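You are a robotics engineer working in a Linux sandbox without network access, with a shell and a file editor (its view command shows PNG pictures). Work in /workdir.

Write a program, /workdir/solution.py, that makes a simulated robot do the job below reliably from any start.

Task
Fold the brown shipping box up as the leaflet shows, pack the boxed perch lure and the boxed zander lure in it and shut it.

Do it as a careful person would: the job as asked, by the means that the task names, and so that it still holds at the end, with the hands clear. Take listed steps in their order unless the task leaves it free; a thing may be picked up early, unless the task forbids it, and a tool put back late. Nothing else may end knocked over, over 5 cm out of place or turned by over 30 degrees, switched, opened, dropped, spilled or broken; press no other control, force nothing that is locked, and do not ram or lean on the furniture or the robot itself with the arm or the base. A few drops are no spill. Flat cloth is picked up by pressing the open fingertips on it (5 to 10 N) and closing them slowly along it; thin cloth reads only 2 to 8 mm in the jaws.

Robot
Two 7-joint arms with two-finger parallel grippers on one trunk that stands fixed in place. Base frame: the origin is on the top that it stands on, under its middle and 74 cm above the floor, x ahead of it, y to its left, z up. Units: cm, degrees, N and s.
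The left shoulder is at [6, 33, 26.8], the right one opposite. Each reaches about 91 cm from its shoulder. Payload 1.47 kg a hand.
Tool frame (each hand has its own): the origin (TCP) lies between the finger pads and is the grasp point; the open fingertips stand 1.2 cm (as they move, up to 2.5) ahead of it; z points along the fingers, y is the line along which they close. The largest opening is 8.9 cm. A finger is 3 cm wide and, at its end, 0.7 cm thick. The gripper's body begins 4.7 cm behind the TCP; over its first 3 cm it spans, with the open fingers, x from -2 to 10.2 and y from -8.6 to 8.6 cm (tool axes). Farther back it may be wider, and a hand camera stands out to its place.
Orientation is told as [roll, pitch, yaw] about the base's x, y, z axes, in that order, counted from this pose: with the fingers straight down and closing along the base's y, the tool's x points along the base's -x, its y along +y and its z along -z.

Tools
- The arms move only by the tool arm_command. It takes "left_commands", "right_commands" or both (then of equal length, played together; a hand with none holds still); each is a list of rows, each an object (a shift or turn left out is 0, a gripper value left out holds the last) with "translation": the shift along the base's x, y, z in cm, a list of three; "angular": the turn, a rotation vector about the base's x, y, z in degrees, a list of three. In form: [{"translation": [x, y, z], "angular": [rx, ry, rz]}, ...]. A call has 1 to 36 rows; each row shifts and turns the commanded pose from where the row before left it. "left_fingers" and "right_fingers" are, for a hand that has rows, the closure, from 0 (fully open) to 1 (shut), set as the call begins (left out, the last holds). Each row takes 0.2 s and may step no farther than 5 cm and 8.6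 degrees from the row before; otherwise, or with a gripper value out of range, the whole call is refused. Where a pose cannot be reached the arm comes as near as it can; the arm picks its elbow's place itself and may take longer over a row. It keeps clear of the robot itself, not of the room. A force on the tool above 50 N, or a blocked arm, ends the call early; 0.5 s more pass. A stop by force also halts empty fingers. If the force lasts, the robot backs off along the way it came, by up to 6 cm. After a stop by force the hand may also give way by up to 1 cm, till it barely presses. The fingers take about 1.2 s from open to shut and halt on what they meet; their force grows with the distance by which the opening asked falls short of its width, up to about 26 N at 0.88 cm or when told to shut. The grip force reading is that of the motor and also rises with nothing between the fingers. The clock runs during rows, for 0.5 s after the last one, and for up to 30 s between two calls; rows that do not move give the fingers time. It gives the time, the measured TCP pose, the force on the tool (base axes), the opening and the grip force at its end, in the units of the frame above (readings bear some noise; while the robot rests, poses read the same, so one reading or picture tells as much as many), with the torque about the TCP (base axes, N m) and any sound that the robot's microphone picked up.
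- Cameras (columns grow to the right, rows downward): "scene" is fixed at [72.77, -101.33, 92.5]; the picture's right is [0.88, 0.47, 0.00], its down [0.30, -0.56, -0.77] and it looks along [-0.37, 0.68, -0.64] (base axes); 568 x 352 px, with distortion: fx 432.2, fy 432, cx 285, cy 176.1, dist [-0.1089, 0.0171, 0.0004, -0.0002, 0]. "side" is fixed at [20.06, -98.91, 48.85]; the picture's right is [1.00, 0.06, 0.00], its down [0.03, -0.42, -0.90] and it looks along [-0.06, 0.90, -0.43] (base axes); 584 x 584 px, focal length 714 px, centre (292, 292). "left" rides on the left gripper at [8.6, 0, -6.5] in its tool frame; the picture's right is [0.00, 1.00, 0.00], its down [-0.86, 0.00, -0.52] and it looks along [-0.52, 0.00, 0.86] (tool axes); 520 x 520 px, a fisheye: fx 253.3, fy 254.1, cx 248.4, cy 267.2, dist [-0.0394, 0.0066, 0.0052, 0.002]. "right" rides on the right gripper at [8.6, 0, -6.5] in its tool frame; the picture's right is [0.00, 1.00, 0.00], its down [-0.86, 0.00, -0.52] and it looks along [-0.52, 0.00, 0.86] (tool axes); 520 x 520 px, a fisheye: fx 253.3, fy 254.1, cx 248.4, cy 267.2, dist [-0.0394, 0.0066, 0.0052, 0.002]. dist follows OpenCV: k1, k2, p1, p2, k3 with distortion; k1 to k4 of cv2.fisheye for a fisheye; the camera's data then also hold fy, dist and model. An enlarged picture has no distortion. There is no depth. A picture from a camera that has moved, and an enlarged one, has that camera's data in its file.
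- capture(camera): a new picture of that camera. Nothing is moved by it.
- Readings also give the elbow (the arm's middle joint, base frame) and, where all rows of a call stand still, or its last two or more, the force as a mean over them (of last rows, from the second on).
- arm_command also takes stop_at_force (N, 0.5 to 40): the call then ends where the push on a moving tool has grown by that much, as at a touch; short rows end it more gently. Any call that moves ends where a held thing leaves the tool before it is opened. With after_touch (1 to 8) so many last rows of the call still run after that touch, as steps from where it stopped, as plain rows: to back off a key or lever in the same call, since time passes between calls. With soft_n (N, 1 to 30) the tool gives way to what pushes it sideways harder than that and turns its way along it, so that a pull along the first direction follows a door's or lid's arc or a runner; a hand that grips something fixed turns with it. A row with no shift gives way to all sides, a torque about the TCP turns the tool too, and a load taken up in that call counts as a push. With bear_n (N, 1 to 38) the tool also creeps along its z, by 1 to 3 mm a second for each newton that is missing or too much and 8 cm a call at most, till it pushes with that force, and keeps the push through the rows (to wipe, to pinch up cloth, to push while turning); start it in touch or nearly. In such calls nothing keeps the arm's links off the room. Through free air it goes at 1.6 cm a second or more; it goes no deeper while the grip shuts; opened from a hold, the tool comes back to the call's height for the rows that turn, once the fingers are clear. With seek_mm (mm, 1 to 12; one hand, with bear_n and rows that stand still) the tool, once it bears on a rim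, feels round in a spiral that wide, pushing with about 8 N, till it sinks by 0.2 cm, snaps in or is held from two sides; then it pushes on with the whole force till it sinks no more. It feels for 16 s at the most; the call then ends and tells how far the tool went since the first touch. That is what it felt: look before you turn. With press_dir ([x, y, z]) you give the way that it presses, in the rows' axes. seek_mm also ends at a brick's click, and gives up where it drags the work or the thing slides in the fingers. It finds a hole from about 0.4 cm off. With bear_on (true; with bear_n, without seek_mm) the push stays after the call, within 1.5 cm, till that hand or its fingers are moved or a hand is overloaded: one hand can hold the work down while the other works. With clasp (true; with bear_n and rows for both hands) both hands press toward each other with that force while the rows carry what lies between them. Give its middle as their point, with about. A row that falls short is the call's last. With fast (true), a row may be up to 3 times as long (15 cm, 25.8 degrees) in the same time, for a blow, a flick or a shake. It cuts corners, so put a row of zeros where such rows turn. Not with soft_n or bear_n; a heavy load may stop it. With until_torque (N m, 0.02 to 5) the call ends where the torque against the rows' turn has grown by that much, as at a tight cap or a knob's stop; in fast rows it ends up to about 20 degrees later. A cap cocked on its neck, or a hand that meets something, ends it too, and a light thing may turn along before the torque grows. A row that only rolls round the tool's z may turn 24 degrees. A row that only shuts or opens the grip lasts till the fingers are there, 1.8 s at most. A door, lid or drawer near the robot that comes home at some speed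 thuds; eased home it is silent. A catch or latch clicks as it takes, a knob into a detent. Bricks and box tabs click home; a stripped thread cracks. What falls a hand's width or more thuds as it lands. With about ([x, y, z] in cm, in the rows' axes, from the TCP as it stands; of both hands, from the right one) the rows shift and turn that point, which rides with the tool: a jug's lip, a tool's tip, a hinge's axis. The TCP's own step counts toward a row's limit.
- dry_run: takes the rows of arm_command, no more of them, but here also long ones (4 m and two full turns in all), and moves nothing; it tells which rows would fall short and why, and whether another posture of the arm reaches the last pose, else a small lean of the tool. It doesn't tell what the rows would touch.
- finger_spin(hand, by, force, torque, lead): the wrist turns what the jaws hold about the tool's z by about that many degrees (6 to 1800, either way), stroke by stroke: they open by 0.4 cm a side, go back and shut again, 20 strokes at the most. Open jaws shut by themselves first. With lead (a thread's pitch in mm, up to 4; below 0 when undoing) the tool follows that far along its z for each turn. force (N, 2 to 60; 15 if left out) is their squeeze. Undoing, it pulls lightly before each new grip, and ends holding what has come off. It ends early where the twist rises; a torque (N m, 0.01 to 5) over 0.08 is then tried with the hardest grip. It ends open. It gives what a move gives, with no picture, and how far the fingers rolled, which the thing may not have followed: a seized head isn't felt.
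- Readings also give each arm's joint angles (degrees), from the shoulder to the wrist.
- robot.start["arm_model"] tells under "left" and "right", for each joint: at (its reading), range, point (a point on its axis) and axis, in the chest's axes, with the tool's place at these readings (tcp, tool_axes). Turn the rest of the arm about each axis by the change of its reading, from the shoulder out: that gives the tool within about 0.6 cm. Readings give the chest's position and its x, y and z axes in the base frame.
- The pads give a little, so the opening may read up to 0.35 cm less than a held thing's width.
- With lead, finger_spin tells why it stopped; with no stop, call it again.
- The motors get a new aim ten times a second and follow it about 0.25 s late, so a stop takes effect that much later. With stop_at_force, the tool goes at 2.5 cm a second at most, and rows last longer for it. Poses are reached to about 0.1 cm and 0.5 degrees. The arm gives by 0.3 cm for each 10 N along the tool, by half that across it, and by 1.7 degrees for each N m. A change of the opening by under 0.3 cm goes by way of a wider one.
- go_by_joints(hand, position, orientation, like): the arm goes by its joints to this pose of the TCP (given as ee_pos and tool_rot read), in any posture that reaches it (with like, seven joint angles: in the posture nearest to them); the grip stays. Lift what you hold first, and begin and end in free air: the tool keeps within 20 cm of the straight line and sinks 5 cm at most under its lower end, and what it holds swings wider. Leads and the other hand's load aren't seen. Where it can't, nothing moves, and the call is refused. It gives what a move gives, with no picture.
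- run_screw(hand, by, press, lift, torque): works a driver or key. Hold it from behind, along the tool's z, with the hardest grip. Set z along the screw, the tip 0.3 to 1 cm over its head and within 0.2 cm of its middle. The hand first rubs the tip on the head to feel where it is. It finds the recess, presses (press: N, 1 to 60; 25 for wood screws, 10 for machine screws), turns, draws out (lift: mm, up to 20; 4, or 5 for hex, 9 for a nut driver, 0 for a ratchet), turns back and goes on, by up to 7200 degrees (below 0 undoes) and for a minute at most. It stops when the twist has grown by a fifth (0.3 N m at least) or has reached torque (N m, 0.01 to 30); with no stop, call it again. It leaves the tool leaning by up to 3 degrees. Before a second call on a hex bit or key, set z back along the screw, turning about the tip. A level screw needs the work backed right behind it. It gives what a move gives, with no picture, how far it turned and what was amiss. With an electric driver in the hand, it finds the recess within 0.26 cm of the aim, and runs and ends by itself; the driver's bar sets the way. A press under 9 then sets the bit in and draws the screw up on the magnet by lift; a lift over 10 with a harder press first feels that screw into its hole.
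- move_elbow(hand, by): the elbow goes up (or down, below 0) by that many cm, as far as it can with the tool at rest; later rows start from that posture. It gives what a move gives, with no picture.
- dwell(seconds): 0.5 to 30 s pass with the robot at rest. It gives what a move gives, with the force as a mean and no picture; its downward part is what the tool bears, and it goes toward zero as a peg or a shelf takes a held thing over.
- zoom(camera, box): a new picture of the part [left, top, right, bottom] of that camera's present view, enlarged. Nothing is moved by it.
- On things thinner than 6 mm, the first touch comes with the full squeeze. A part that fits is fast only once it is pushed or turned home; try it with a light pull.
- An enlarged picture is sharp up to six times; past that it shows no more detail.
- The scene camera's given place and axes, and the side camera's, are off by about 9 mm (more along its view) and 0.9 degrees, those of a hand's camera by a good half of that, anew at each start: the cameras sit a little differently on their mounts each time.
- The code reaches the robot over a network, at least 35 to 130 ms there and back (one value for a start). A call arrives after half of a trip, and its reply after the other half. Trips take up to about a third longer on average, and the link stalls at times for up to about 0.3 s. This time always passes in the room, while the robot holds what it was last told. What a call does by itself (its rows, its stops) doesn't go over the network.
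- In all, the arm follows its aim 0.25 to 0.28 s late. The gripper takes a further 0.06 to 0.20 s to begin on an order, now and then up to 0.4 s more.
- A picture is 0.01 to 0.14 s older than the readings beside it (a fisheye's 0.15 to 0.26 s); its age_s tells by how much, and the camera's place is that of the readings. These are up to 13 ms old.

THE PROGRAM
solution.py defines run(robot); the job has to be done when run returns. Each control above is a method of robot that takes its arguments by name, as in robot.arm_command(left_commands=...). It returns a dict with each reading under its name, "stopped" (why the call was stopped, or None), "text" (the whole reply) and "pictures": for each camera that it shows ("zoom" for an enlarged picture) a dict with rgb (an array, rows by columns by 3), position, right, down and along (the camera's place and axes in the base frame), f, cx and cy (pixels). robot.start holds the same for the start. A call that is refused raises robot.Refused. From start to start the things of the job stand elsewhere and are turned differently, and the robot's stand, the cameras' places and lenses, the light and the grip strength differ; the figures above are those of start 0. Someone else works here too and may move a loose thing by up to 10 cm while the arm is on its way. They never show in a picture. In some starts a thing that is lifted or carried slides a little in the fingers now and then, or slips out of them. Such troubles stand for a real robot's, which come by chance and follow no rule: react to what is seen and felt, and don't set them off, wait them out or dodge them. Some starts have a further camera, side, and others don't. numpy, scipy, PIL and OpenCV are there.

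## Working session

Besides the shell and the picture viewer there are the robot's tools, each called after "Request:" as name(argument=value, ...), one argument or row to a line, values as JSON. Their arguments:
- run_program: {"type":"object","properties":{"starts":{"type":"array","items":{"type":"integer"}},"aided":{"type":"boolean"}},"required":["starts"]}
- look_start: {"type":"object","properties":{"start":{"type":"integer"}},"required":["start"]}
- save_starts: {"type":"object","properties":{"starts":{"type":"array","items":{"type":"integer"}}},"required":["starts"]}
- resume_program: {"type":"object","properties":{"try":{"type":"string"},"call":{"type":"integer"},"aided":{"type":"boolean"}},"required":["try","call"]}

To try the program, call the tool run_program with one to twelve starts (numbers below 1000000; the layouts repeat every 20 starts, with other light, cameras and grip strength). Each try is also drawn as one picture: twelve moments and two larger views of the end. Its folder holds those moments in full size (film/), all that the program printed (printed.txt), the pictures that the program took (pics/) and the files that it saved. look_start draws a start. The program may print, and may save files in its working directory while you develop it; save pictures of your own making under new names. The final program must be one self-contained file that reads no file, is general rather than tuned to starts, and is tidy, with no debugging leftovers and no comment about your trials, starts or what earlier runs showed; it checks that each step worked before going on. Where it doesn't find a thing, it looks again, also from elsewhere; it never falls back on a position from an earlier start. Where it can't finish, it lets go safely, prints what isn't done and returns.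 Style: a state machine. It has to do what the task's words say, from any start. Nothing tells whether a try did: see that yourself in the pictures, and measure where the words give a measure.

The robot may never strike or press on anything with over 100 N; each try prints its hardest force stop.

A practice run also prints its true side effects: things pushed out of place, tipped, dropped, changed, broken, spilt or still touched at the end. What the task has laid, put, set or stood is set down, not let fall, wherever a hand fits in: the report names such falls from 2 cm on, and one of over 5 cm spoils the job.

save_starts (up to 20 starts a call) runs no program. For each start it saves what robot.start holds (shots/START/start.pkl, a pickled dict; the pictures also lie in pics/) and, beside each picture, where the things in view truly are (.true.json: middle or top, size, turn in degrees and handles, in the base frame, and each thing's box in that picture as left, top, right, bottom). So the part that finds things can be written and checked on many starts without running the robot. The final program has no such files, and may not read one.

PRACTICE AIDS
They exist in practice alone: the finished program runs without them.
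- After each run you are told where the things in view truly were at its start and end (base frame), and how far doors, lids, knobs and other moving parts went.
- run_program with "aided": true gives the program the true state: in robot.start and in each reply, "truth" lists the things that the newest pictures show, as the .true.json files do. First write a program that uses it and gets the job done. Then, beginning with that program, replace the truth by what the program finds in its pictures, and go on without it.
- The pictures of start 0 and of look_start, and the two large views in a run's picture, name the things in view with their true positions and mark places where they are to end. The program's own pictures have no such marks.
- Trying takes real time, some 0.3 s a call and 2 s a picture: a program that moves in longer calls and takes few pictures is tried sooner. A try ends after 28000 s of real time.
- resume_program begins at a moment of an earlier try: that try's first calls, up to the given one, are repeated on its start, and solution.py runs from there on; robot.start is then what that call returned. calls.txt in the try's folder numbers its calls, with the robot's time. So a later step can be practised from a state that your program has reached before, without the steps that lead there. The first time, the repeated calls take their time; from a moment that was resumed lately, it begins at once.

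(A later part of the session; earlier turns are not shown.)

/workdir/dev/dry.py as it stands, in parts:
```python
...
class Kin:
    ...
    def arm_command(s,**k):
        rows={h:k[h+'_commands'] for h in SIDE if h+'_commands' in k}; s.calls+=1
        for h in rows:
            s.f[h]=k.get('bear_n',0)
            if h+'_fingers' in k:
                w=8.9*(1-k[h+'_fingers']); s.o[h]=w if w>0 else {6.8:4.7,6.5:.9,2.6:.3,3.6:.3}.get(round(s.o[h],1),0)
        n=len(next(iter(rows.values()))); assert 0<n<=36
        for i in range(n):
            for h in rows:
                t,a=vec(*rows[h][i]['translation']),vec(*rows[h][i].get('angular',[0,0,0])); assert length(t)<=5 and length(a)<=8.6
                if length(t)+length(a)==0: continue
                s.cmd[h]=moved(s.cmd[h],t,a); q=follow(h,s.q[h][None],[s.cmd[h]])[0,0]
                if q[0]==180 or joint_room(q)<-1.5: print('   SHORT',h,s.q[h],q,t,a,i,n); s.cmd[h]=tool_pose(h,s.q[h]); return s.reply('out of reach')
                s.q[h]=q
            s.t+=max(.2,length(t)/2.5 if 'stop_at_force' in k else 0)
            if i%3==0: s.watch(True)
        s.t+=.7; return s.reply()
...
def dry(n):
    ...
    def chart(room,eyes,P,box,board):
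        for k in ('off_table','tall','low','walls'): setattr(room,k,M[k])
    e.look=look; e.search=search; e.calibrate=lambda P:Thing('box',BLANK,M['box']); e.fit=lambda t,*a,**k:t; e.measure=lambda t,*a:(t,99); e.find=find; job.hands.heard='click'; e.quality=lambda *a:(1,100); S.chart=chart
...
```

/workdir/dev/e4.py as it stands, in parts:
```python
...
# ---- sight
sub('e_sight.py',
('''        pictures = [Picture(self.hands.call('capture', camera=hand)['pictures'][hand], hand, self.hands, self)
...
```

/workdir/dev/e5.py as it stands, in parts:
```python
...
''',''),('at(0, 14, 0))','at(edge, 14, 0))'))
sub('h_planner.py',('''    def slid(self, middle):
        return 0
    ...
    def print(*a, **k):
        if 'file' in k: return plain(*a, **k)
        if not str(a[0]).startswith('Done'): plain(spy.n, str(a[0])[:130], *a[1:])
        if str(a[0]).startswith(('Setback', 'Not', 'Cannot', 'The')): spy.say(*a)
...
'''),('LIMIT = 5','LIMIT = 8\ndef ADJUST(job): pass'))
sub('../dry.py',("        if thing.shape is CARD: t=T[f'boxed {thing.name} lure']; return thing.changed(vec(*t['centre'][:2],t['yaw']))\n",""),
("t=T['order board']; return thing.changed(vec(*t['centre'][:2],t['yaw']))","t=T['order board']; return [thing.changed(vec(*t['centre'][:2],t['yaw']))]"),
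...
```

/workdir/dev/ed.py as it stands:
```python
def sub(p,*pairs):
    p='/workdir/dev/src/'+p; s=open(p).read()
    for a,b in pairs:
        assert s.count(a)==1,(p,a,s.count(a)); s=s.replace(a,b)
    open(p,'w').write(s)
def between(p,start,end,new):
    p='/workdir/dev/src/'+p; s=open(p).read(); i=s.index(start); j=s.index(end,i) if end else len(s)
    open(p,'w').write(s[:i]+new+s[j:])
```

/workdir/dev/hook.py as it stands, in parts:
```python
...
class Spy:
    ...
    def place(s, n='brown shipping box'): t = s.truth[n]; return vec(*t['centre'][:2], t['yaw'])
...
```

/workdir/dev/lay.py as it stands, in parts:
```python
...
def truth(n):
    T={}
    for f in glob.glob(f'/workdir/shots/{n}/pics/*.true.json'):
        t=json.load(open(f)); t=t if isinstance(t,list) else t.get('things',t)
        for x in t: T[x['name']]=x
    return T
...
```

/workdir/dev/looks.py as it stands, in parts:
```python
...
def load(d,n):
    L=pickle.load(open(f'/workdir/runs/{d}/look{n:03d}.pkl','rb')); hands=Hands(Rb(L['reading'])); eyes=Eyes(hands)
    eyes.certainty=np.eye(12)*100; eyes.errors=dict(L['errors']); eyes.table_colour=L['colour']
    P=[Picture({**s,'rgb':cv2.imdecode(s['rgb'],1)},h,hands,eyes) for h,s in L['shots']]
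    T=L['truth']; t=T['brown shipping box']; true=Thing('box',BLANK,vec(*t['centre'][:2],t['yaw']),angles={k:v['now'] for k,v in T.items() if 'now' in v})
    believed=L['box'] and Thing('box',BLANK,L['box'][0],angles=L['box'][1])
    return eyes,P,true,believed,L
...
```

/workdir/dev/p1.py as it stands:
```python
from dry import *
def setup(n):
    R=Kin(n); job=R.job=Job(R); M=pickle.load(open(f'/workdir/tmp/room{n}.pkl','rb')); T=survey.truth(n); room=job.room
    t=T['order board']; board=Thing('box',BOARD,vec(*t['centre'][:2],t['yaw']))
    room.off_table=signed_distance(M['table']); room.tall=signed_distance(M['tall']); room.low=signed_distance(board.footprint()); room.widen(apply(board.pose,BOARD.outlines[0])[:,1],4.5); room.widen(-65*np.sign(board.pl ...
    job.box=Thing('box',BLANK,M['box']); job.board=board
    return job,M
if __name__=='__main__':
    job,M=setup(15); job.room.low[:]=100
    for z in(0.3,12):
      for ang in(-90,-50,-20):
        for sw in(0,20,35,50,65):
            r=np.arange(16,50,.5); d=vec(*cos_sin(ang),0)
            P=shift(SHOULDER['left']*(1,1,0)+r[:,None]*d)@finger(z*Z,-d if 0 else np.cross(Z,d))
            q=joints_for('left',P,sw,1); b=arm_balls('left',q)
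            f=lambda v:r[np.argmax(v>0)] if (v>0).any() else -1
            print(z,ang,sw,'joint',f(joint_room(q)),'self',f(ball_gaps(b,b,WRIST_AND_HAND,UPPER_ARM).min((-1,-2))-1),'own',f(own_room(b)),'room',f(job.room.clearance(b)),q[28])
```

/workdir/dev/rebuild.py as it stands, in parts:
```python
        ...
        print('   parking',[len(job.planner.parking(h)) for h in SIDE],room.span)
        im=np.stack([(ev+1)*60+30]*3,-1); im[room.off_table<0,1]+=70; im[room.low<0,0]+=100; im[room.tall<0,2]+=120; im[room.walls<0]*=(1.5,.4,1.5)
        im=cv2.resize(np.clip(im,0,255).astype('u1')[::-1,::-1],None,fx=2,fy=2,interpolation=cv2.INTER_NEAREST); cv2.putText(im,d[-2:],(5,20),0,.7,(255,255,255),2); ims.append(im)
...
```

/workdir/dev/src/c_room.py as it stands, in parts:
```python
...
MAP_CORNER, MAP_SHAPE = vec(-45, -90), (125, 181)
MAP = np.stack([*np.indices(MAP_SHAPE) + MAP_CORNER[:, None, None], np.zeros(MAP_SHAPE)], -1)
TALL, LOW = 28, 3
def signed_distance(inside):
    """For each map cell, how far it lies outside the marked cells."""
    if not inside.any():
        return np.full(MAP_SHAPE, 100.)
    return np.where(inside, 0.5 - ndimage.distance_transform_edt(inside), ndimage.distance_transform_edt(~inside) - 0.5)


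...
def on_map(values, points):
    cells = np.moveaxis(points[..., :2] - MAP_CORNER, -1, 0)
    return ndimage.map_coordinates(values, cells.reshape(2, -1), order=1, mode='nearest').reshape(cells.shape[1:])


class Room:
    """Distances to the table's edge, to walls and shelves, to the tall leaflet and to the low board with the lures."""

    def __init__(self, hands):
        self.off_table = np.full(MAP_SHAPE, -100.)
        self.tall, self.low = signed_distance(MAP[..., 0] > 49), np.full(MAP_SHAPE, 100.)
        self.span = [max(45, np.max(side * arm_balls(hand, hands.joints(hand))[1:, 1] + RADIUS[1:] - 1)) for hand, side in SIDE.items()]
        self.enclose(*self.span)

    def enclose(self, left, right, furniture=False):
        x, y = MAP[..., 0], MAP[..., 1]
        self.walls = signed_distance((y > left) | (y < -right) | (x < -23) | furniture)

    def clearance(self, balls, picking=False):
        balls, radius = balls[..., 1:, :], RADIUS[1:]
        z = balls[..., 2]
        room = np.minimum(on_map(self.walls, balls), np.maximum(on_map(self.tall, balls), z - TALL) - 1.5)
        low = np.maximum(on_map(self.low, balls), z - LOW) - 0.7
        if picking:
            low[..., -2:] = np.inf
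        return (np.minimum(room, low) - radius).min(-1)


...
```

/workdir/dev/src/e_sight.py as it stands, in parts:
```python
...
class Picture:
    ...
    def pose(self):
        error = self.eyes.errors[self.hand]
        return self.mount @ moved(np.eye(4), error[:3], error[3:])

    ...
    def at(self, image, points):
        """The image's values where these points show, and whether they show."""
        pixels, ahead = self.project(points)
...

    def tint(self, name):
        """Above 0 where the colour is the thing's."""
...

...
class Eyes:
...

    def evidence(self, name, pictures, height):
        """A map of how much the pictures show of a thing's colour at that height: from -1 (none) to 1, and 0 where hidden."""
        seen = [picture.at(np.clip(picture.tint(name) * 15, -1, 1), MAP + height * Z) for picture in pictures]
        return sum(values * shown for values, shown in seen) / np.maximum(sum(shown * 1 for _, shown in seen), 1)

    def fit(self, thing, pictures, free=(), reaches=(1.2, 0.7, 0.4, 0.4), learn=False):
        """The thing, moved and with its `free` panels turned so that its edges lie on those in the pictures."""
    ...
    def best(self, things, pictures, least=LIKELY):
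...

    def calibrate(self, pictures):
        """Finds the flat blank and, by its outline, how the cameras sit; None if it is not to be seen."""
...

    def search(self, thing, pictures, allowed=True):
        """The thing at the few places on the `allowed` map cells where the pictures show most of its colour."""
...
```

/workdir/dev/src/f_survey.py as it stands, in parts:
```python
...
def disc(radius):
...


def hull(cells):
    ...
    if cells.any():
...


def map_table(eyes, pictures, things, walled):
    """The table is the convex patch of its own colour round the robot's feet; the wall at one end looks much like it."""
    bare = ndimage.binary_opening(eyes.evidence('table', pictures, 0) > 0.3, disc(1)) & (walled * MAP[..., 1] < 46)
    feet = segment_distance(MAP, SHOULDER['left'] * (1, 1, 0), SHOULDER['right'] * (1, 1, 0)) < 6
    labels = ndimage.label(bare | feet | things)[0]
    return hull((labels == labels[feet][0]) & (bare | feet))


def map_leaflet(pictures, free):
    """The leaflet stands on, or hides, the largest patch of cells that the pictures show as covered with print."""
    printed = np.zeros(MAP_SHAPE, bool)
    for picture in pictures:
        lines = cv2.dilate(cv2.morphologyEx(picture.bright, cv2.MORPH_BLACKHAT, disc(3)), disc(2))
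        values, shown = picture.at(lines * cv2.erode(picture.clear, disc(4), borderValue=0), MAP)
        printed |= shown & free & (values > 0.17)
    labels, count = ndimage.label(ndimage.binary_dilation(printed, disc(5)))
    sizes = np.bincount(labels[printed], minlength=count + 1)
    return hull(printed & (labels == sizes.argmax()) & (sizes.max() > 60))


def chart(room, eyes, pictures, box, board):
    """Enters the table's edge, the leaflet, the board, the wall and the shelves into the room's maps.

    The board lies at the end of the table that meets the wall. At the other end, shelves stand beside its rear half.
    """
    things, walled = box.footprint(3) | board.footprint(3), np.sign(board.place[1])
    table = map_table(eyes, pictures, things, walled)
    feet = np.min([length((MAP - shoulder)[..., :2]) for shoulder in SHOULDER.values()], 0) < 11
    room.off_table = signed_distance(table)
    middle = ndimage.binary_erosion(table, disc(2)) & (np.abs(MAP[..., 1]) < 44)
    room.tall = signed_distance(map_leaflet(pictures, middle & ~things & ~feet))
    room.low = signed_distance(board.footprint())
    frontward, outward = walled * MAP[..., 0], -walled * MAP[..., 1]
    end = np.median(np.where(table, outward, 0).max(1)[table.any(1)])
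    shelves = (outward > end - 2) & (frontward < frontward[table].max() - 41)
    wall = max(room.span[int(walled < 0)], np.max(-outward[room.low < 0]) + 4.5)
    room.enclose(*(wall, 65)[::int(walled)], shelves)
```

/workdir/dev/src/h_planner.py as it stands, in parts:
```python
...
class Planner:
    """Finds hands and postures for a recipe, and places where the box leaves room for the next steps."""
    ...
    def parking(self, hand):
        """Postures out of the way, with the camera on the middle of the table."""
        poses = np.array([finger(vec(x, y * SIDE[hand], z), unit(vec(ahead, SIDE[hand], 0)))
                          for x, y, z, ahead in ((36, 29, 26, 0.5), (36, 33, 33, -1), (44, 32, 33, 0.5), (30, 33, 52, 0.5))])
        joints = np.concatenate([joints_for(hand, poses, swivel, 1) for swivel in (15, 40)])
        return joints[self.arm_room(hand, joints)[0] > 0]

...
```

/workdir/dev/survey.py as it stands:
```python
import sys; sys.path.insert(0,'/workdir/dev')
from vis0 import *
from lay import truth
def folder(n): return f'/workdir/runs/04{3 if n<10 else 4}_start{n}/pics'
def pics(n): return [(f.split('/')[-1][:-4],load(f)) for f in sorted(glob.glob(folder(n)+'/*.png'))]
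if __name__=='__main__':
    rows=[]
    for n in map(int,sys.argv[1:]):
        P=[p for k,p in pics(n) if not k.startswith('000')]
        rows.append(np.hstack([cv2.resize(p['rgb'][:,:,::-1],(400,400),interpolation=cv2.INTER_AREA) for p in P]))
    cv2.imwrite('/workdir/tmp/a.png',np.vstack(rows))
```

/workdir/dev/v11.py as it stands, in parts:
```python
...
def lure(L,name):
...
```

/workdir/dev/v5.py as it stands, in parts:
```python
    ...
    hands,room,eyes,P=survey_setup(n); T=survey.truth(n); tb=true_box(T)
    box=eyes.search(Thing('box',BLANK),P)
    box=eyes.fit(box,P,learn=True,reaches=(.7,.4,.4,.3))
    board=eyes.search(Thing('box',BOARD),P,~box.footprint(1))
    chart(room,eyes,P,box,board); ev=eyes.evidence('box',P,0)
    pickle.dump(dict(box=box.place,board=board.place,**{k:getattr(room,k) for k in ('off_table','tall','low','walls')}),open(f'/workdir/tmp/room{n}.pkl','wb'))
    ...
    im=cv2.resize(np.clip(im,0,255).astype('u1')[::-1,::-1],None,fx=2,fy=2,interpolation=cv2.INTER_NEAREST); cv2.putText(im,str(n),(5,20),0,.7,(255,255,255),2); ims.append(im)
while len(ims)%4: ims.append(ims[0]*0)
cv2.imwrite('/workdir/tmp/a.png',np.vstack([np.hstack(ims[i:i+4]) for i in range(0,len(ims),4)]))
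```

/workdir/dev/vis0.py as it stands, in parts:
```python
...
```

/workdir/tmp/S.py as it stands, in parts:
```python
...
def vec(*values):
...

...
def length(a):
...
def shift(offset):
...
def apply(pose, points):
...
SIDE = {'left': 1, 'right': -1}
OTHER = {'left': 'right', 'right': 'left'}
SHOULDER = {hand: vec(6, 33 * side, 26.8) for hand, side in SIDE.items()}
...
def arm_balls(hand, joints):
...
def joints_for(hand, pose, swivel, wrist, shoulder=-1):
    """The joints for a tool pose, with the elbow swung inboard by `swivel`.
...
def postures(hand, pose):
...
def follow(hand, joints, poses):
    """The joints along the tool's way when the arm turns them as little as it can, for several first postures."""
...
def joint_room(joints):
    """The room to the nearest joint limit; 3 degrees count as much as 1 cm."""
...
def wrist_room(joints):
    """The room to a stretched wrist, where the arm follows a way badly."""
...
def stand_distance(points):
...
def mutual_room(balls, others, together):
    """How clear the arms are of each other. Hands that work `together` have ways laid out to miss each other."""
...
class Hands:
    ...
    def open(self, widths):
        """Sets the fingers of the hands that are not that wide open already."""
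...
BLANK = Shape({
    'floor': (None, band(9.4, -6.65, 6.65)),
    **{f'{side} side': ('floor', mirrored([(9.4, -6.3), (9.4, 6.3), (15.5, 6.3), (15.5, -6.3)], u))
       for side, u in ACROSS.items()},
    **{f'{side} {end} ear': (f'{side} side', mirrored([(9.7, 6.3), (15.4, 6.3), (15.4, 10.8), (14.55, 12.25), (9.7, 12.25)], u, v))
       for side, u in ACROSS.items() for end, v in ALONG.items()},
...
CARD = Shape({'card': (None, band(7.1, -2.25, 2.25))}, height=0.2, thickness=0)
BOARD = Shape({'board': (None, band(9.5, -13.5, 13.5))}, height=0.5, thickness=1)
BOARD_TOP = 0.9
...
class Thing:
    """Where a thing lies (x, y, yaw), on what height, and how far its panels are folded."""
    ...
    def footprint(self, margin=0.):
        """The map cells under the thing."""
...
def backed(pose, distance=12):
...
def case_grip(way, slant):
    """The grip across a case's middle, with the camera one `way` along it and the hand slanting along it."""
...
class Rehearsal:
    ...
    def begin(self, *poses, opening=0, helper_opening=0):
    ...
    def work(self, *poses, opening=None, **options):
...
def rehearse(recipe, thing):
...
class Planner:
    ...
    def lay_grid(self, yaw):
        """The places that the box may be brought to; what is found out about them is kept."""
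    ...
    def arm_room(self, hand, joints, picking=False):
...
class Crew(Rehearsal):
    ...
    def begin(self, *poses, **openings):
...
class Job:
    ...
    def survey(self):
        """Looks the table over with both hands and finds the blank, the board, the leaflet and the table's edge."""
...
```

View /workdir/tmp/a.png

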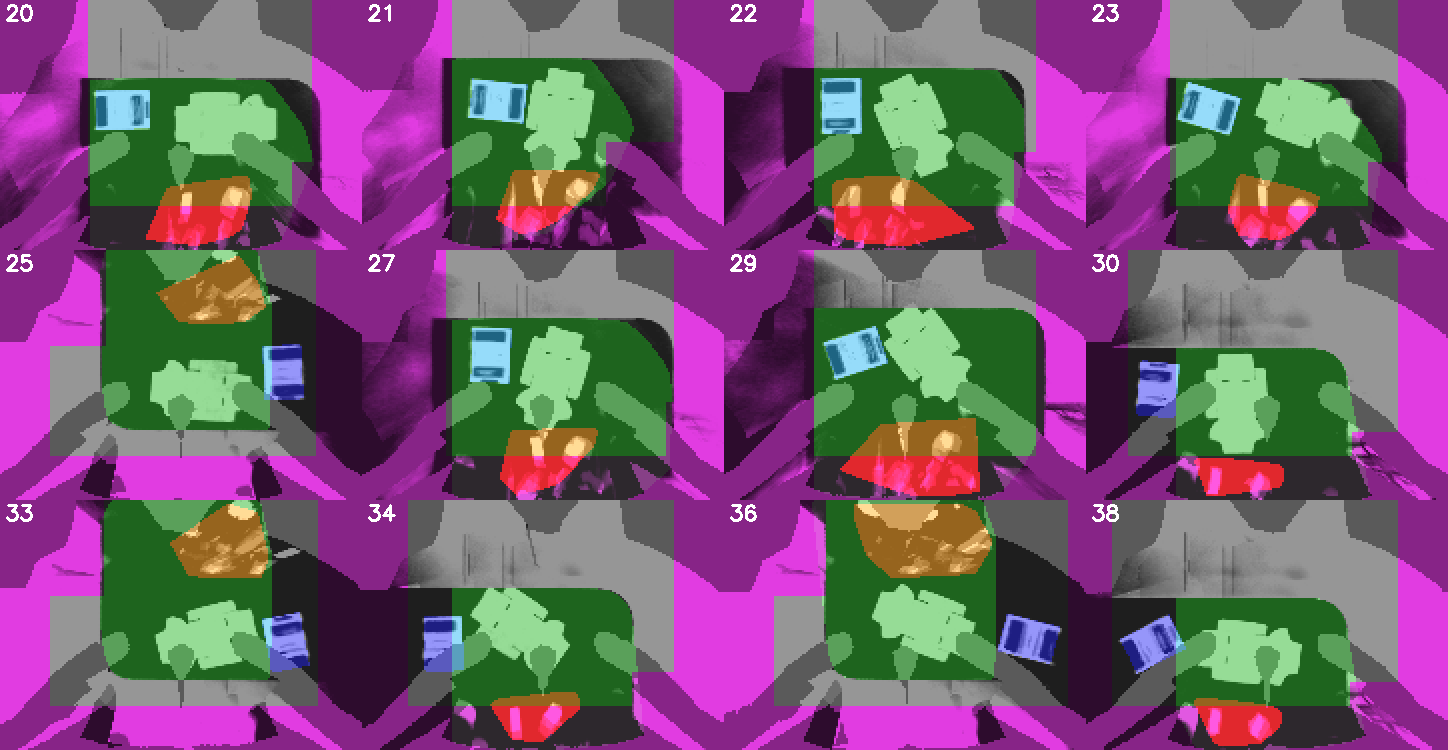

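```bash
cd /workdir/dev; python3 - <<'E'
import survey,cv2,numpy as np,glob
for n in (5,13,16,0,10):
    T=survey.truth(n); print(n,{k:v for k,v in T.get('shipping box leaflet',{}).items() if k in('centre','size','yaw')})
ims=[cv2.imread(f) for n in (16,13) for f in sorted(glob.glob(f'/workdir/shots/{n}/pics/*scene.png'))]
cv2.imwrite('/workdir/tmp/a.png',cv2.resize(np.hstack(ims),None,fx=1.4,fy=1.4))
E
cat p6.py; cat ../tmp/dA.txt | tail -4
```

```text
5 {'centre': [52.6, -19.9, 13.3], 'size': [42.0, 19.3, 26.5], 'yaw': -91.0}
13 {'centre': [51.2, -25.3, 13.3], 'size': [42.0, 19.3, 26.5], 'yaw': -91.0}
16 {'centre': [51.6, -13.6, 13.3], 'size': [42.0, 19.3, 26.5], 'yaw': -86.0}
0 {}
10 {}
"""feasible volume of each recipe over a grid of places"""
from p1 import *
GRID=block(np.arange(12,43,3),np.arange(-24,25,3),np.arange(0,360,15))
def tracks(P,hand,way,poses,options):
    out=[]
    for sw,wr in options:
        live=np.arange(len(poses)); room=np.full(len(poses),3.); balls=np.zeros((len(poses),len(way),len(BALLS),3),'f4'); before=None
        for m,pose in enumerate(way):
            if m and np.allclose(pose,way[m-1]): balls[live,m]=balls[live,m-1]; continue
            q=joints_for(hand,poses[live]@pose,sw,wr); r,b=P.arm_room(hand,q); r=np.minimum(r,wrist_room(q))
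            if before is not None: r[(np.abs(q-before)>90).any(1)]=-1
            room[live]=np.minimum(room[live],r); balls[live,m]=b; k=room[live]>0; live,before=live[k],q[k]
        out.append((room,balls,wr))
    return out
def volume(P,recipe,box,places,options,R=None):
    R=R or rehearse(recipe,box); M=thinned(R.moments,6,20); poses=placed(places); best=np.zeros((2,len(places))); sup=P.support(poses,R.spots)
    for w in SIDE:
        a=np.flatnonzero(sup>0); A=tracks(P,w,M[:,0],poses[a],options); k=np.max([t[0] for t in A],0)>0
        if M.shape[1]==1:
            for r,b,wr in A: best[int(wr<0),a]=np.maximum(best[int(wr<0),a],r)
            continue
        a=a[k]; B=tracks(P,OTHER[w],M[:,1],poses[a],options)
        for (r,b,wr),(r2,b2,wr2) in itertools.product(A,B):
            f=int(min(wr,wr2)<0); room=np.minimum(np.minimum(r[k],r2),sup[a]); l=np.flatnonzero(room>best[f,a])
            if len(l): best[f,a[l]]=np.maximum(best[f,a[l]],np.minimum(room[l],mutual_room(b[k][l],b2[l],True).min(1)))
    return best
def table(n,options,span=None,only=None):
    job,M=setup(n); P=job.planner; box=job.box
    if span: job.room.span=vec(*span)
    res={}
    for stage in stages():
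        room,under=P.box_room(box,GRID)
        for st in stage:
            if only and not any(o in st.name for o in only): continue
            pl=GRID[(room>0)&P.suits(st,box,GRID)]
            V=np.array([volume(P,r,box,pl,options) for r in st.recipes])>0.7
            res[st.name]=f'{len(pl):4d}:{V[:,0].any(0).sum():3d}/{V.any((0,1)).sum():3d} '+','.join(str(v.any(0).sum()) for v in V)
        box=box.changed(**{k:v for st in stage for k,v in st.leaves.items()})
    return res
if __name__=='__main__':
    only=['right side','right front','right back','front wall','right wing','flap','back wall','perch','zander','lid']
    for n in map(int,sys.argv[1:]):
        t0=time.time()
        T=[table(n,[(35,1),(35,-1)],None,only),table(n,[(s,w) for s in(20,35,50) for w in(1,-1)],None,only),table(n,[(s,w) for s in(-10,5,20,35) for w in(1,-1)],(-99,99),only)]
        print('layout',n,f'{time.time()-t0:.0f}s')
        for k in T[0]: print('  ',k.ljust(28),' | '.join(t[k].ljust(28) for t in T),flush=True)
   SHORT left [ 38.9  53.7  26.2  59.3 -34.9 112.3 -18. ] [ 43.4  60.4  24.1  47.9 -36.6 118.7 -20.4] [ 0.2 -0.9 -0.2] [ 3.1  0.5 -0. ] 21 22
   SHORT left [ 53.9  50.8  -2.   60.8 -17.9 106.7 -27.2] [ 55.   58.1  -2.7  49.5 -18.7 113.6 -28.5] [ 0.2 -0.9 -0.2] [ 3.1  0.5 -0. ] 21 22
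17 cpu 317s robot 1061s calls 384 pics 124 DRAG:r(27,0,140) ls:r SLIDE:r(39,3,130) rs:l rfei:l lfei:l SLIDE:l(39,-6,-150) lbei:r rbei:r <<Setback: the left hand cannot go there.>> <<Not done yet: fold the right back ear in.>> rbei:r SLIDE:l(36,-6,180) fw:l f:r lw:r SLIDE:r(39,-15,10) rw:l SLIDE:r(36,-9,10) bw:l <<Setback: the left hand cannot go there.>> <<Not done yet: raise the back wall.>> bw:l <<Setback: the left hand cannot go there.>> <<Not done yet: raise the back wall.>> SLIDE:r(36,-3,10) bw:l pick:l pl:l pick:l zl:l l:l <<The box is folded, packed and shut.>> 
     {'mutual': (-2.4, '-', False)}
```

View /workdir/tmp/a.png

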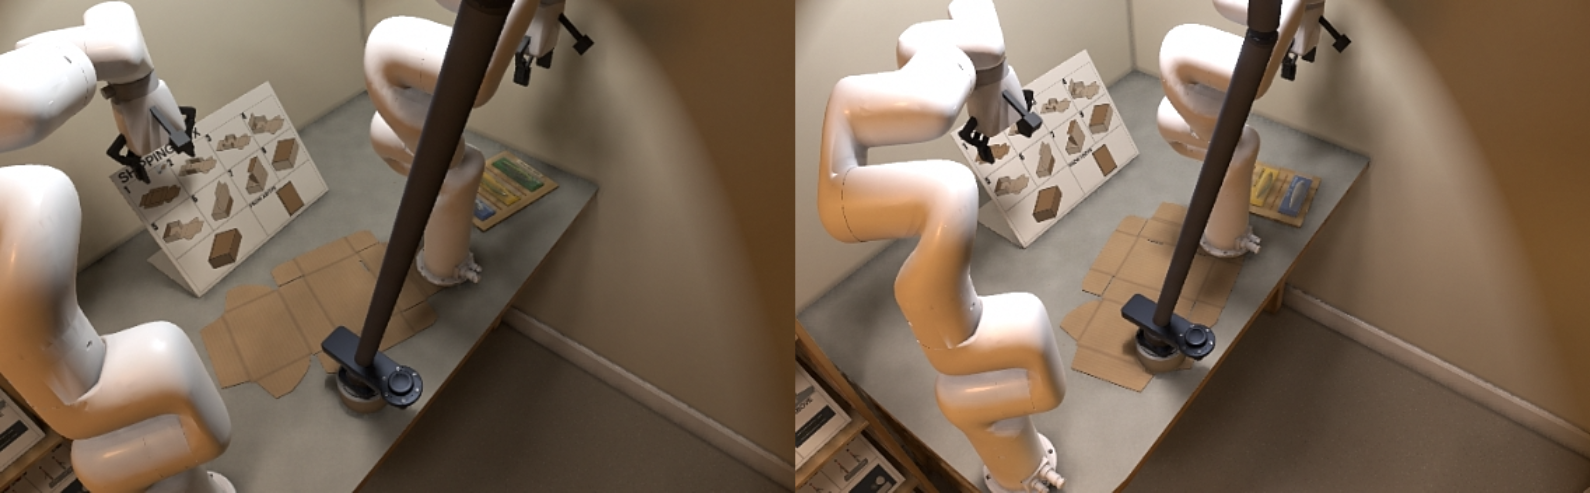

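```bash
cd /workdir/dev; pkill -f dry.py; cat > /tmp/e.py <<'E'
from ed import *
sub('c_room.py',('''        self.tall, self.low = signed_distance(MAP[..., 0] > 49), np.full(MAP_SHAPE, 100.)
''','''        self.tall, self.low = signed_distance(MAP[..., 0] > 49), np.full(MAP_SHAPE, 100.)
        self.leaning = np.zeros(3)
'''),('''        room = np.minimum(on_map(self.walls, balls), np.maximum(on_map(self.tall, balls), z - TALL) - 1.5)
''','''        tall = np.maximum(on_map(self.tall, balls - z[..., None] * self.leaning), z - TALL) - 1.5
'''),('''        return (np.minimum(room, low) - radius).min(-1)''','''        return (np.min([on_map(self.walls, balls), tall, low], 0) - radius).min(-1)'''),
('to the tall leaflet and','to the tall, leaning leaflet and'))
sub('e_sight.py',('''    def evidence(self, name, pictures, height):''','''    def evidence(self, name, pictures, height, slack=0.):'''),
('''        seen = [picture.at(np.clip(picture.tint(name) * 15, -1, 1), MAP + height * Z) for picture in pictures]
        return sum(values * shown for values, shown in seen) / np.maximum(sum(shown * 1 for _, shown in seen), 1)
''','''        seen = [picture.at(picture.tint(name), MAP + height * Z) for picture in pictures]
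        votes = sum(np.clip((values + slack) * 15, -1, 1) * shown for values, shown in seen)
        return votes / np.maximum(sum(shown * 1 for _, shown in seen), 1)
'''))
sub('f_survey.py',('''    """The table is the convex patch of its own colour round the robot's feet; the wall at one end looks much like it."""
    bare = ndimage.binary_opening(eyes.evidence('table', pictures, 0) > 0.3, disc(1)) & (walled * MAP[..., 1] < 46)
''','''    """The table is the convex patch of its own colour round the robot's feet.

    The wall at one end looks much like it, and a lamp tints the other end.
    """
    outward = -walled * MAP[..., 1]
    bare = ndimage.binary_opening(eyes.evidence('table', pictures, 0, np.clip(outward / 300, 0, 0.2)) > 0.3, disc(1)) & (outward > -46)
'''),('''    return hull(printed & (labels == sizes.argmax()) & (sizes.max() > 60))
''','''    return ndimage.binary_dilation(hull(printed & (labels == sizes.argmax()) & (sizes.max() > 60)), np.ones((1, 7)))
'''),('''    room.low = signed_distance(board.footprint())
''','''    room.low, room.leaning = signed_distance(board.footprint()), -0.42 * walled * X
'''),('''shelves = (outward > end - 2) & (frontward < frontward[table].max() - 41)''','''shelves = (outward > max(end - 1, 39)) & (frontward < frontward[table].max() - 43)'''))
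sub('h_planner.py',('''((36, 29, 26, 0.5), (36, 33, 33, -1), (44, 32, 33, 0.5), (30, 33, 52, 0.5))''','''((36, 29, 26, 0.5), (36, 33, 33, -1), (44, 32, 33, 0.5), (30, 33, 52, 0.5), (35, 22, 36, 2))'''),
('''        joints = np.concatenate([joints_for(hand, poses, swivel, 1) for swivel in (15, 40)])
''','''        joints = np.concatenate([joints_for(hand, poses, swivel, 1) for swivel in (15, 40)])
'''))
sub('../v5.py',('''    box=eyes.search(Thing('box',BLANK),P)
    box=eyes.fit(box,P,learn=True,reaches=(.7,.4,.4,.3))
    board=eyes.search(Thing('box',BOARD),P,~box.footprint(1))
''','''    box=eyes.calibrate(P); board=eyes.best(eyes.search(Thing('box',BOARD),P,~box.footprint(1)),P,0)
'''),("('off_table','tall','low','walls')","('off_table','tall','low','walls','leaning')"),("    im=np.stack","    print(n,[len(Planner(hands,room).parking(h)) for h in SIDE],end=' ',flush=True)\n    im=np.stack"),("while len(ims)%4: ims.append(ims[0]*0)\ncv2.imwrite('/workdir/tmp/a.png',np.vstack([np.hstack(ims[i:i+4]) for i in range(0,len(ims),4)]))","while len(ims)%5: ims.append(ims[0]*0)\ncv2.imwrite('/workdir/tmp/a.png',np.vstack([np.hstack(ims[i:i+5]) for i in range(0,len(ims),5)]))"))
sub('../dry.py',("('off_table','tall','low','walls')","('off_table','tall','low','walls','leaning')"),("joint_room(q)<-1.5","joint_room(q+(0,0,0,15*(q[3]<90),0,0,0))<-1.5"))
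E
PYTHONPATH=. python3 /tmp/e.py; python3 rebuild.py 056_start{21,23,25,33,36} | grep park; python3 v5.py {0..19}
```

```text
   parking [10, 10] [45, 45]
   parking [10, 10] [45, 45]
   parking [8, 10] [45, np.float64(67.13553807374947)]
   parking [8, 10] [45, np.float64(67.16781048225675)]
   parking [8, 10] [45, np.float64(67.17851629847964)]
0 [10, 10] 1 [10, 10] 2 [10, 10] 3 [10, 10] 4 [10, 10] 5 [8, 10] 6 [10, 10] 7 [10, 10] 8 [10, 10] 9 [10, 10] 10 [10, 10] 11 [10, 10] 12 [10, 10] 13 [8, 10] 14 [10, 10] 15 [10, 10] 16 [10, 10] 17 [10, 10] 18 [10, 10] 19 [10, 10] 
```

View /workdir/tmp/a.png

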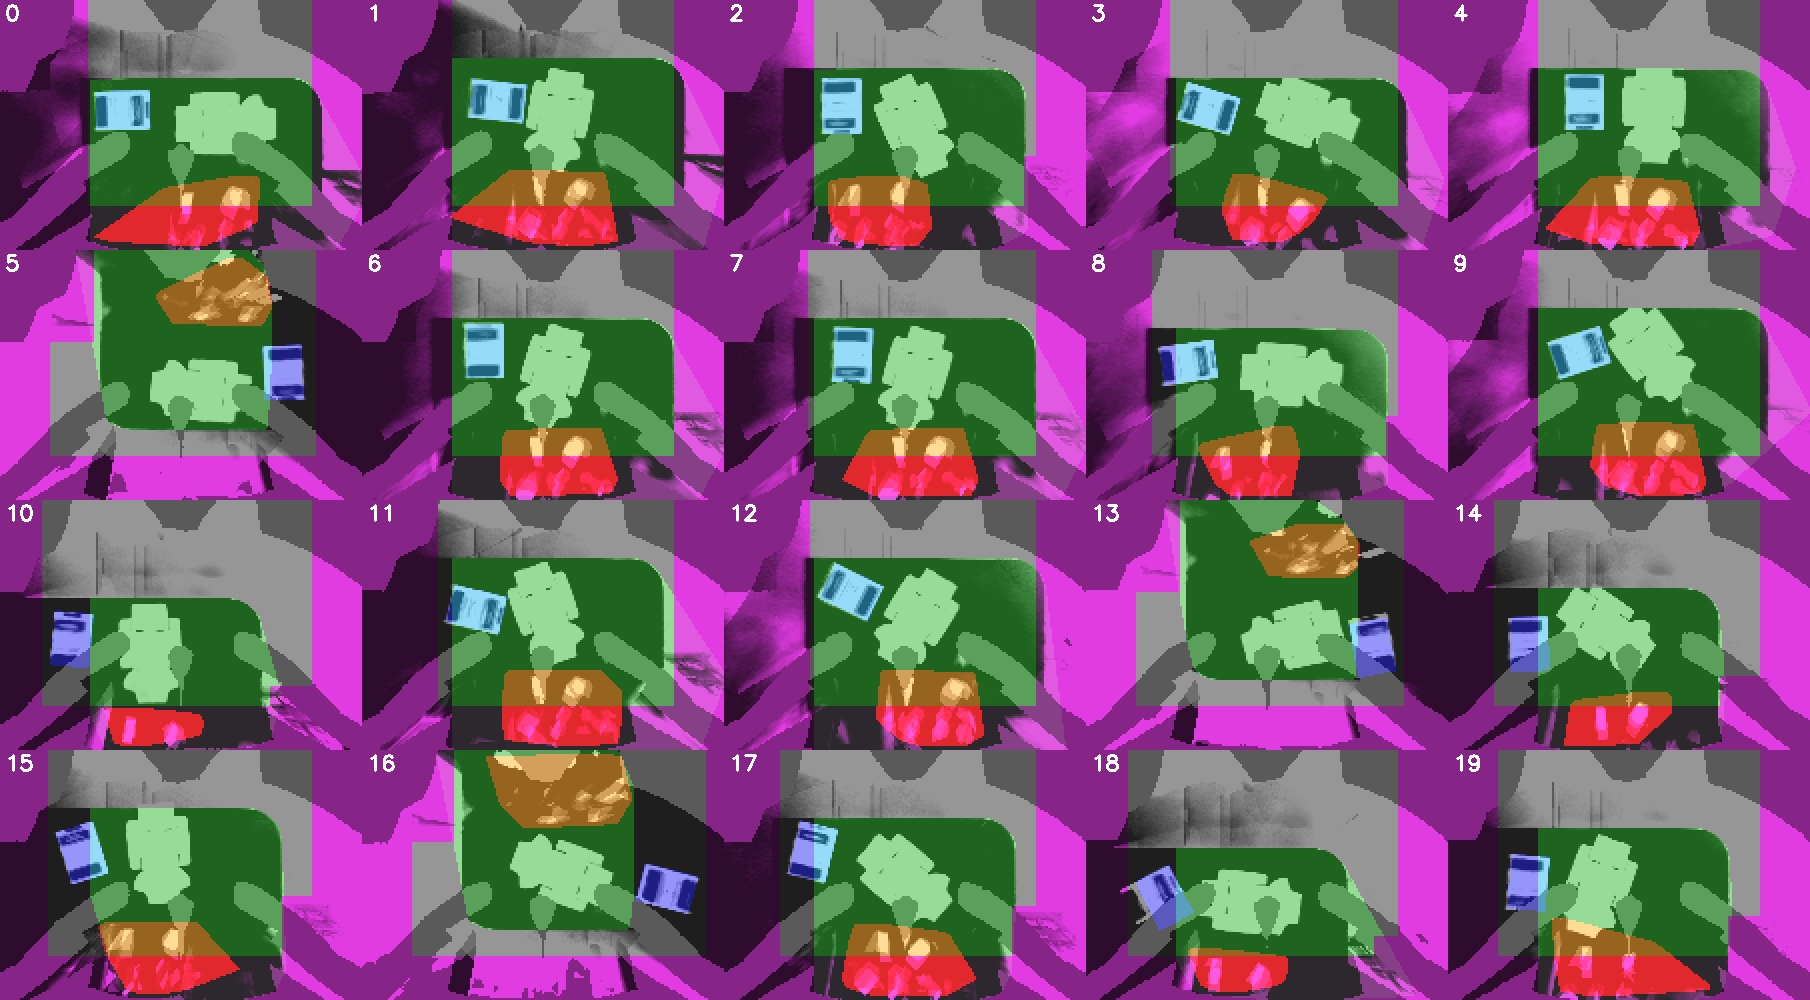

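```bash
cd /workdir/dev; cat p1.py | head -20; cat > w2.py <<'E'
from p1 import *
for n in range(20):
    job,M=setup(n); P=job.planner; T=survey.truth(n); P.room.leaning=M['leaning']
    for name in ('perch','zander'):
        t=T[f'boxed {name} lure']; lure=Thing(name,CARD,vec(*t['centre'][:2],t['yaw']),BOARD_TOP); out=''
        for h in SIDE:
            out+=f' | {h[0]} r{length(lure.place[:2]-SHOULDER[h][:2]):3.0f}'
            for s in (0,-12,-24,-35,12,24):
                r=[-9,-9]
                for way in(1,-1):
                    W=(lure.pose@rehearse(partial(pick_case,way=way,slant=s),lure).moments)[:,0]; q=postures(h,W[0])
                    if not len(q): continue
                    q=follow(h,q,W); room=np.minimum(P.arm_room(h,q,True)[0],wrist_room(q)).min(1)
                    for k in(0,1): r[k]=max(r[k],room[(q[:,0,5]<0)==k].max(initial=-9))
                out+=' '+''.join(str(int(min(v,3))) if v>.5 else '.' for v in r)
        print(f'{n:2d}',name[0],lure.place.round(0).astype(int).tolist(),'\t',out)
E
python3 w2.py
```

```text
from dry import *
def setup(n):
    R=Kin(n); job=R.job=Job(R); M=pickle.load(open(f'/workdir/tmp/room{n}.pkl','rb')); T=survey.truth(n); room=job.room
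    t=T['order board']; board=Thing('box',BOARD,vec(*t['centre'][:2],t['yaw']))
    room.off_table=signed_distance(M['table']); room.tall=signed_distance(M['tall']); room.low=signed_distance(board.footprint()); room.widen(apply(board.pose,BOARD.outlines[0])[:,1],4.5); room.widen(-65*np.sign(board.place[1]),0); job.planner.lay_grid(M['box'][2])
    job.box=Thing('box',BLANK,M['box']); job.board=board
    return job,M
if __name__=='__main__':
    job,M=setup(15); job.room.low[:]=100
    for z in(0.3,12):
      for ang in(-90,-50,-20):
        for sw in(0,20,35,50,65):
            r=np.arange(16,50,.5); d=vec(*cos_sin(ang),0)
            P=shift(SHOULDER['left']*(1,1,0)+r[:,None]*d)@finger(z*Z,-d if 0 else np.cross(Z,d))
            q=joints_for('left',P,sw,1); b=arm_balls('left',q)
            f=lambda v:r[np.argmax(v>0)] if (v>0).any() else -1
            print(z,ang,sw,'joint',f(joint_room(q)),'self',f(ball_gaps(b,b,WRIST_AND_HAND,UPPER_ARM).min((-1,-2))-1),'own',f(own_room(b)),'room',f(job.room.clearance(b)),q[28])Traceback (most recent call last):
  File "/workdir/dev/w2.py", line 3, in <module>
    job,M=setup(n); P=job.planner; T=survey.truth(n); P.room.leaning=M['leaning']
          ~~~~~^^^
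  File "/workdir/dev/p1.py", line 5, in setup
    room.off_table=signed_distance(M['table']); room.tall=signed_distance(M['tall']); room.low=signed_distance(board.footprint()); room.widen(apply(board.pose,BOARD.outlines[0])[:,1],4.5); room.widen(-65*np.sign(board.place[1]),0); job.planner.lay_grid(M['box'][2])
                                   ~^^^^^^^^^
KeyError: 'table'
```

```bash
cd /workdir/dev; cat > /tmp/e.py <<'E'
from ed import *
sub('f_survey.py',('np.clip(outward / 300, 0, 0.2)','np.clip(outward / 400, 0, 0.15)'))
between('../p1.py',"    room.off_table=","    job.box=","    for k in ('off_table','tall','low','walls','leaning'): setattr(room,k,M[k])\n    job.planner.lay_grid(M['box'][2])\n")
E
PYTHONPATH=. python3 /tmp/e.py; sed -n 1,9p p1.py; (python3 v5.py {0..9} > /dev/null & python3 v5.py {10..19} > /dev/null; wait); python3 w2.py
```

```text
from dry import *
def setup(n):
    R=Kin(n); job=R.job=Job(R); M=pickle.load(open(f'/workdir/tmp/room{n}.pkl','rb')); T=survey.truth(n); room=job.room
    t=T['order board']; board=Thing('box',BOARD,vec(*t['centre'][:2],t['yaw']))
    for k in ('off_table','tall','low','walls','leaning'): setattr(room,k,M[k])
    job.planner.lay_grid(M['box'][2])
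    job.box=Thing('box',BLANK,M['box']); job.board=board
    return job,M
if __name__=='__main__':
 0 p [25, 21, 1] 	  | l r 22 .3 13 23 23 13 33 | r r 57 3. 3. 3. 3. 3. 3.
 0 z [24, 30, 1] 	  | l r 19 .2 .3 33 33 .3 33 | r r 65 3. 1. .. .. 1. ..
 1 p [30, 30, 174] 	  | l r 24 .3 23 33 32 23 33 | r r 67 2. 3. 2. .. 1. ..
 1 z [29, 22, 174] 	  | l r 26 .3 33 23 32 33 33 | r r 59 3. 3. 3. 1. 3. 3.
 2 p [19, 31, -89] 	  | l r 13 .. .. .1 .2 .. .1 | r r 66 .. 0. 11 .2 0. 11
 2 z [27, 31, -89] 	  | l r 21 .2 .3 .3 03 .3 .3 | r r 68 2. 3. 3. 33 3. 3.
 3 p [27, 36, 164] 	  | l r 21 .. .2 33 33 .2 33 | r r 72 .. .. .. .. .. ..
 3 z [25, 28, 164] 	  | l r 19 .3 .3 33 33 .3 33 | r r 64 3. 3. 3. 3. 3. 3.
 4 p [21, 22, -90] 	  | l r 18 .1 .1 .2 21 .2 .3 | r r 57 3. 33 .3 .3 33 .3
 4 z [29, 22, -90] 	  | l r 26 .3 13 22 33 13 22 | r r 60 3. 32 33 33 32 33
 5 p [10, -51, -87] 	  | l r 84 .. .. .. .. .. .. | r r 19 .2 .. .. .. .. ..
 5 z [19, -51, -87] 	  | l r 85 .. .. .. .. .. .. | r r 22 .3 11 .. .. 12 ..
 6 p [37, 29, 91] 	  | l r 31 33 33 33 33 33 33 | r r 69 .. 3. 3. 33 3. 3.
 6 z [28, 29, 91] 	  | l r 23 .3 .3 03 23 .3 03 | r r 66 3. 3. 32 33 3. 32
 7 p [19, 26, -93] 	  | l r 15 .0 .2 .3 .1 .2 .3 | r r 61 2. 30 .3 .3 10 .3
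 7 z [28, 26, -93] 	  | l r 23 .3 .3 13 23 .3 13 | r r 63 3. 3. 33 23 3. 33
 8 p [24, 31, 8] 	  | l r 18 .2 .2 23 33 .3 23 | r r 67 3. 1. .. .. .. ..
 8 z [23, 40, 8] 	  | l r 18 .2 .2 33 32 .3 33 | r r 75 .. .. .. .. .. ..
 9 p [30, 17, 18] 	  | l r 29 23 33 23 33 33 33 | r r 56 3. 32 33 3. 32 33
 9 z [28, 25, 18] 	  | l r 23 .3 .3 13 33 13 32 | r r 62 3. 3. 3. 1. 3. 3.
10 p [18, 54, 84] 	  | l r 24 .3 21 .. .. 02 .. | r r 87 .. .. .. .. .. ..
10 z [9, 54, 84] 	  | l r 22 .3 10 .. .. .. .. | r r 87 .. .. .. .. .. ..
11 p [23, 26, -13] 	  | l r 18 .2 .2 23 33 .3 23 | r r 61 3. 2. 3. 3. 3. 3.
11 z [25, 34, -13] 	  | l r 19 .2 .3 23 33 .3 23 | r r 70 .. .. .. .. .. ..
12 p [37, 34, 154] 	  | l r 31 21 33 33 31 33 33 | r r 74 .. .. .. .. .. ..
12 z [33, 26, 154] 	  | l r 28 13 33 33 31 33 33 | r r 65 3. 3. 3. 3. 3. 3.
13 p [16, -51, 101] 	  | l r 84 .. .. .. .. .. .. | r r 20 .2 0. .. .. 0. ..
13 z [8, -52, 101] 	  | l r 85 .. .. .. .. .. .. | r r 19 .3 .. .. .. .. ..
14 p [0, 49, -89] 	  | l r 17 .1 .2 .. .. .2 .. | r r 83 .. .. .. .. .. ..
14 z [8, 50, -89] 	  | l r 17 .1 .. .. .. .. .. | r r 83 .. .. .. .. .. ..
15 p [36, 52, 107] 	  | l r 35 32 33 33 33 33 33 | r r 90 .. .. .. .. .. ..
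15 z [27, 49, 107] 	  | l r 27 03 13 .3 .3 23 .3 | r r 85 .. .. .. .. .. ..
16 p [9, -69, -14] 	  | l r102 .. .. .. .. .. .. | r r 36 30 33 33 31 33 33
16 z [11, -61, -14] 	  | l r 94 .. .. .. .. .. .. | r r 28 23 33 33 33 33 33
17 p [36, 44, 76] 	  | l r 32 33 33 .3 .3 33 .3 | r r 83 .. .. .. 2. .. ..
17 z [28, 46, 76] 	  | l r 26 .3 12 .3 .2 13 .3 | r r 82 .. .. .. 2. .. ..
18 p [11, 50, 27] 	  | l r 17 .1 .3 00 3. .3 00 | r r 83 .. .. .. .. .. ..
18 z [7, 57, 27] 	  | l r 24 .2 13 03 .0 13 03 | r r 90 .. .. .. .. .. ..
19 p [5, 51, -95] 	  | l r 18 .2 .. .. .. .. .. | r r 84 .. .. .. .. .. ..
19 z [14, 50, -95] 	  | l r 19 .2 .. .. .. .. .. | r r 83 .. .. .. .. .. ..
```

```bash
cd /workdir/dev; python3 - <<'E'
import pickle
m=pickle.load(open('/workdir/shots/0/start.pkl','rb'))['arm_model']['left']
print([j['range'] for j in m['joints']] if isinstance(m,dict) and 'joints' in m else m)
E
cat > w2.py <<'E'
from p1 import *
def pick(crew,way,off,slant):
    grip=shift(way*off*X)@case_grip(way,slant); crew.begin(backed(grip,9)); crew.work(grip)
rng=np.random.default_rng(0); G=((0,0),(-4.5,0),(4.5,0),(0,-18),(-4.5,-18),(4.5,-18),(0,15)); fails=np.zeros(len(G)+1); N=0
def row(P,lure):
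    out=[]
    for h in SIDE:
        for off,s in G:
            r=[-9,-9]
            for way in(1,-1):
                W=(lure.pose@rehearse(partial(pick,way=way,off=off,slant=s),lure).moments)[:,0]; q=postures(h,W[0])
                if not len(q): continue
                kn=stand_distance(apply(W,vec((0,7,-4.5),(0,-7,-4.5)))).min()-1.5
                q=follow(h,q,W); room=np.minimum(np.minimum(P.arm_room(h,q,True)[0],wrist_room(q)).min(1),kn); b=arm_balls(h,q)
                room=np.minimum(room,np.max([mutual_room(b,arm_balls(OTHER[h],p),False).min(1) for p in P.parking(OTHER[h])],0))
                for k in(0,1): r[k]=max(r[k],room[(q[:,0,5]<0)==k].max(initial=-9))
            out.append(r)
    return np.array(out).reshape(2,-1,2)
for n in range(20):
    job,M=setup(n); P=job.planner; T=survey.truth(n)
    for name in ('perch','zander'):
        t=T[f'boxed {name} lure']; lure=Thing(name,CARD,vec(*t['centre'][:2],t['yaw']),BOARD_TOP); R=row(P,lure)
        if R[:,0,0].max()<1: print(f'{n:2d}',name[0],lure.place.round(0).astype(int).tolist(),'\t',' | '.join(' '.join(''.join(str(int(min(v,3))) if v>.5 else '.' for v in r) for r in Rh) for Rh in R))
E
python3 w2.py
```

```text
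{'at': [70.09, 63.26, -118.8, 103.32, 55.51, 108.36, 133.96], 'range': [[-175.0, 175.0], [-116.0, 118.0], [-175.0, 175.0], [-3.0, 181.0], [-175.0, 175.0], [-95.0, 178.0], [-175.0, 175.0]], 'point': [[6.0, 33.0, 0.0], [6.0, 33.0, 0.0], [14.91, 8.4, 13.19], [18.85, 11.03, 15.45], [45.08, 28.97, 30.4], [45.08, 28.97, 30.4], [50.36, 34.43, 20.7]], 'axis': [[0.0, 0.0, -1.0], [0.9402, 0.3405, 0.0], [-0.3041, 0.8397, -0.4499], [-0.5873, 0.2066, 0.7826], [-0.6598, -0.6822, -0.315], [-0.7189, 0.6951, 0.0005], [0.0004, -0.0003, 1.0]], 'slides': [False, False, False, False, False, False, False], 'tcp': [50.35, 34.44, 5.72], 'tool_axes': [[-1.0, 0.0013, 0.0004], [0.0013, 1.0, 0.0003], [-0.0004, 0.0003, -1.0]]}
 2 p [19, 31, -89] 	 .. .. .. .. .1 .. .. | .. .. .. .. 22 .. ..
 3 p [27, 36, 164] 	 .. .1 .1 12 33 .1 02 | .. .. .. .. .. .. ..
 5 p [10, -51, -87] 	 .. .. .. .. .. .. .. | .2 .1 .. 0. .. .. ..
 5 z [19, -51, -87] 	 .. .. .. .. .. .. .. | .3 .1 .2 11 .. .1 .1
 7 p [19, 26, -93] 	 .0 .1 .1 .2 .3 .. .2 | .. 1. .. 22 03 .. 11
 8 z [23, 40, 8] 	 .2 .3 .3 03 33 .. .3 | .. .. .. .. .. .. ..
10 p [18, 54, 84] 	 .3 12 .2 .. .. 11 .1 | .. .. .. .. .. .. ..
10 z [9, 54, 84] 	 .3 01 .. .. .. .. .. | .. .. .. .. .. .. ..
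11 z [25, 34, -13] 	 .2 .3 .3 .3 33 .. .3 | .. .. .. .. .. .. ..
13 p [16, -51, 101] 	 .. .. .. .. .. .. .. | .2 .1 .1 2. .. .0 1.
13 z [8, -52, 101] 	 .. .. .. .. .. .. .. | .3 .1 .. 0. .. .. ..
14 p [0, 49, -89] 	 .1 .3 .2 .. .. .. .0 | .. .. .. .. .. .. ..
14 z [8, 50, -89] 	 .1 .1 .1 .. .. .. .. | .. .. .. .. .. .. ..
15 z [27, 49, 107] 	 03 13 23 23 .3 13 13 | .. .. .. .. .. .. ..
17 z [28, 46, 76] 	 .3 .2 03 13 .2 03 .3 | .. .. .. .. 0. .. ..
18 p [11, 50, 27] 	 .1 .3 .3 .2 10 .3 .3 | .. .. .. .. .. .. ..
18 z [7, 57, 27] 	 .2 13 13 23 03 .3 13 | .. .. .. .. .. .. ..
19 p [5, 51, -95] 	 .2 .1 .. .. .. .. .. | .. .. .. .. .. .. ..
19 z [14, 50, -95] 	 .1 .. .. .. .. .. .. | .. .. .. .. .. .. ..
```

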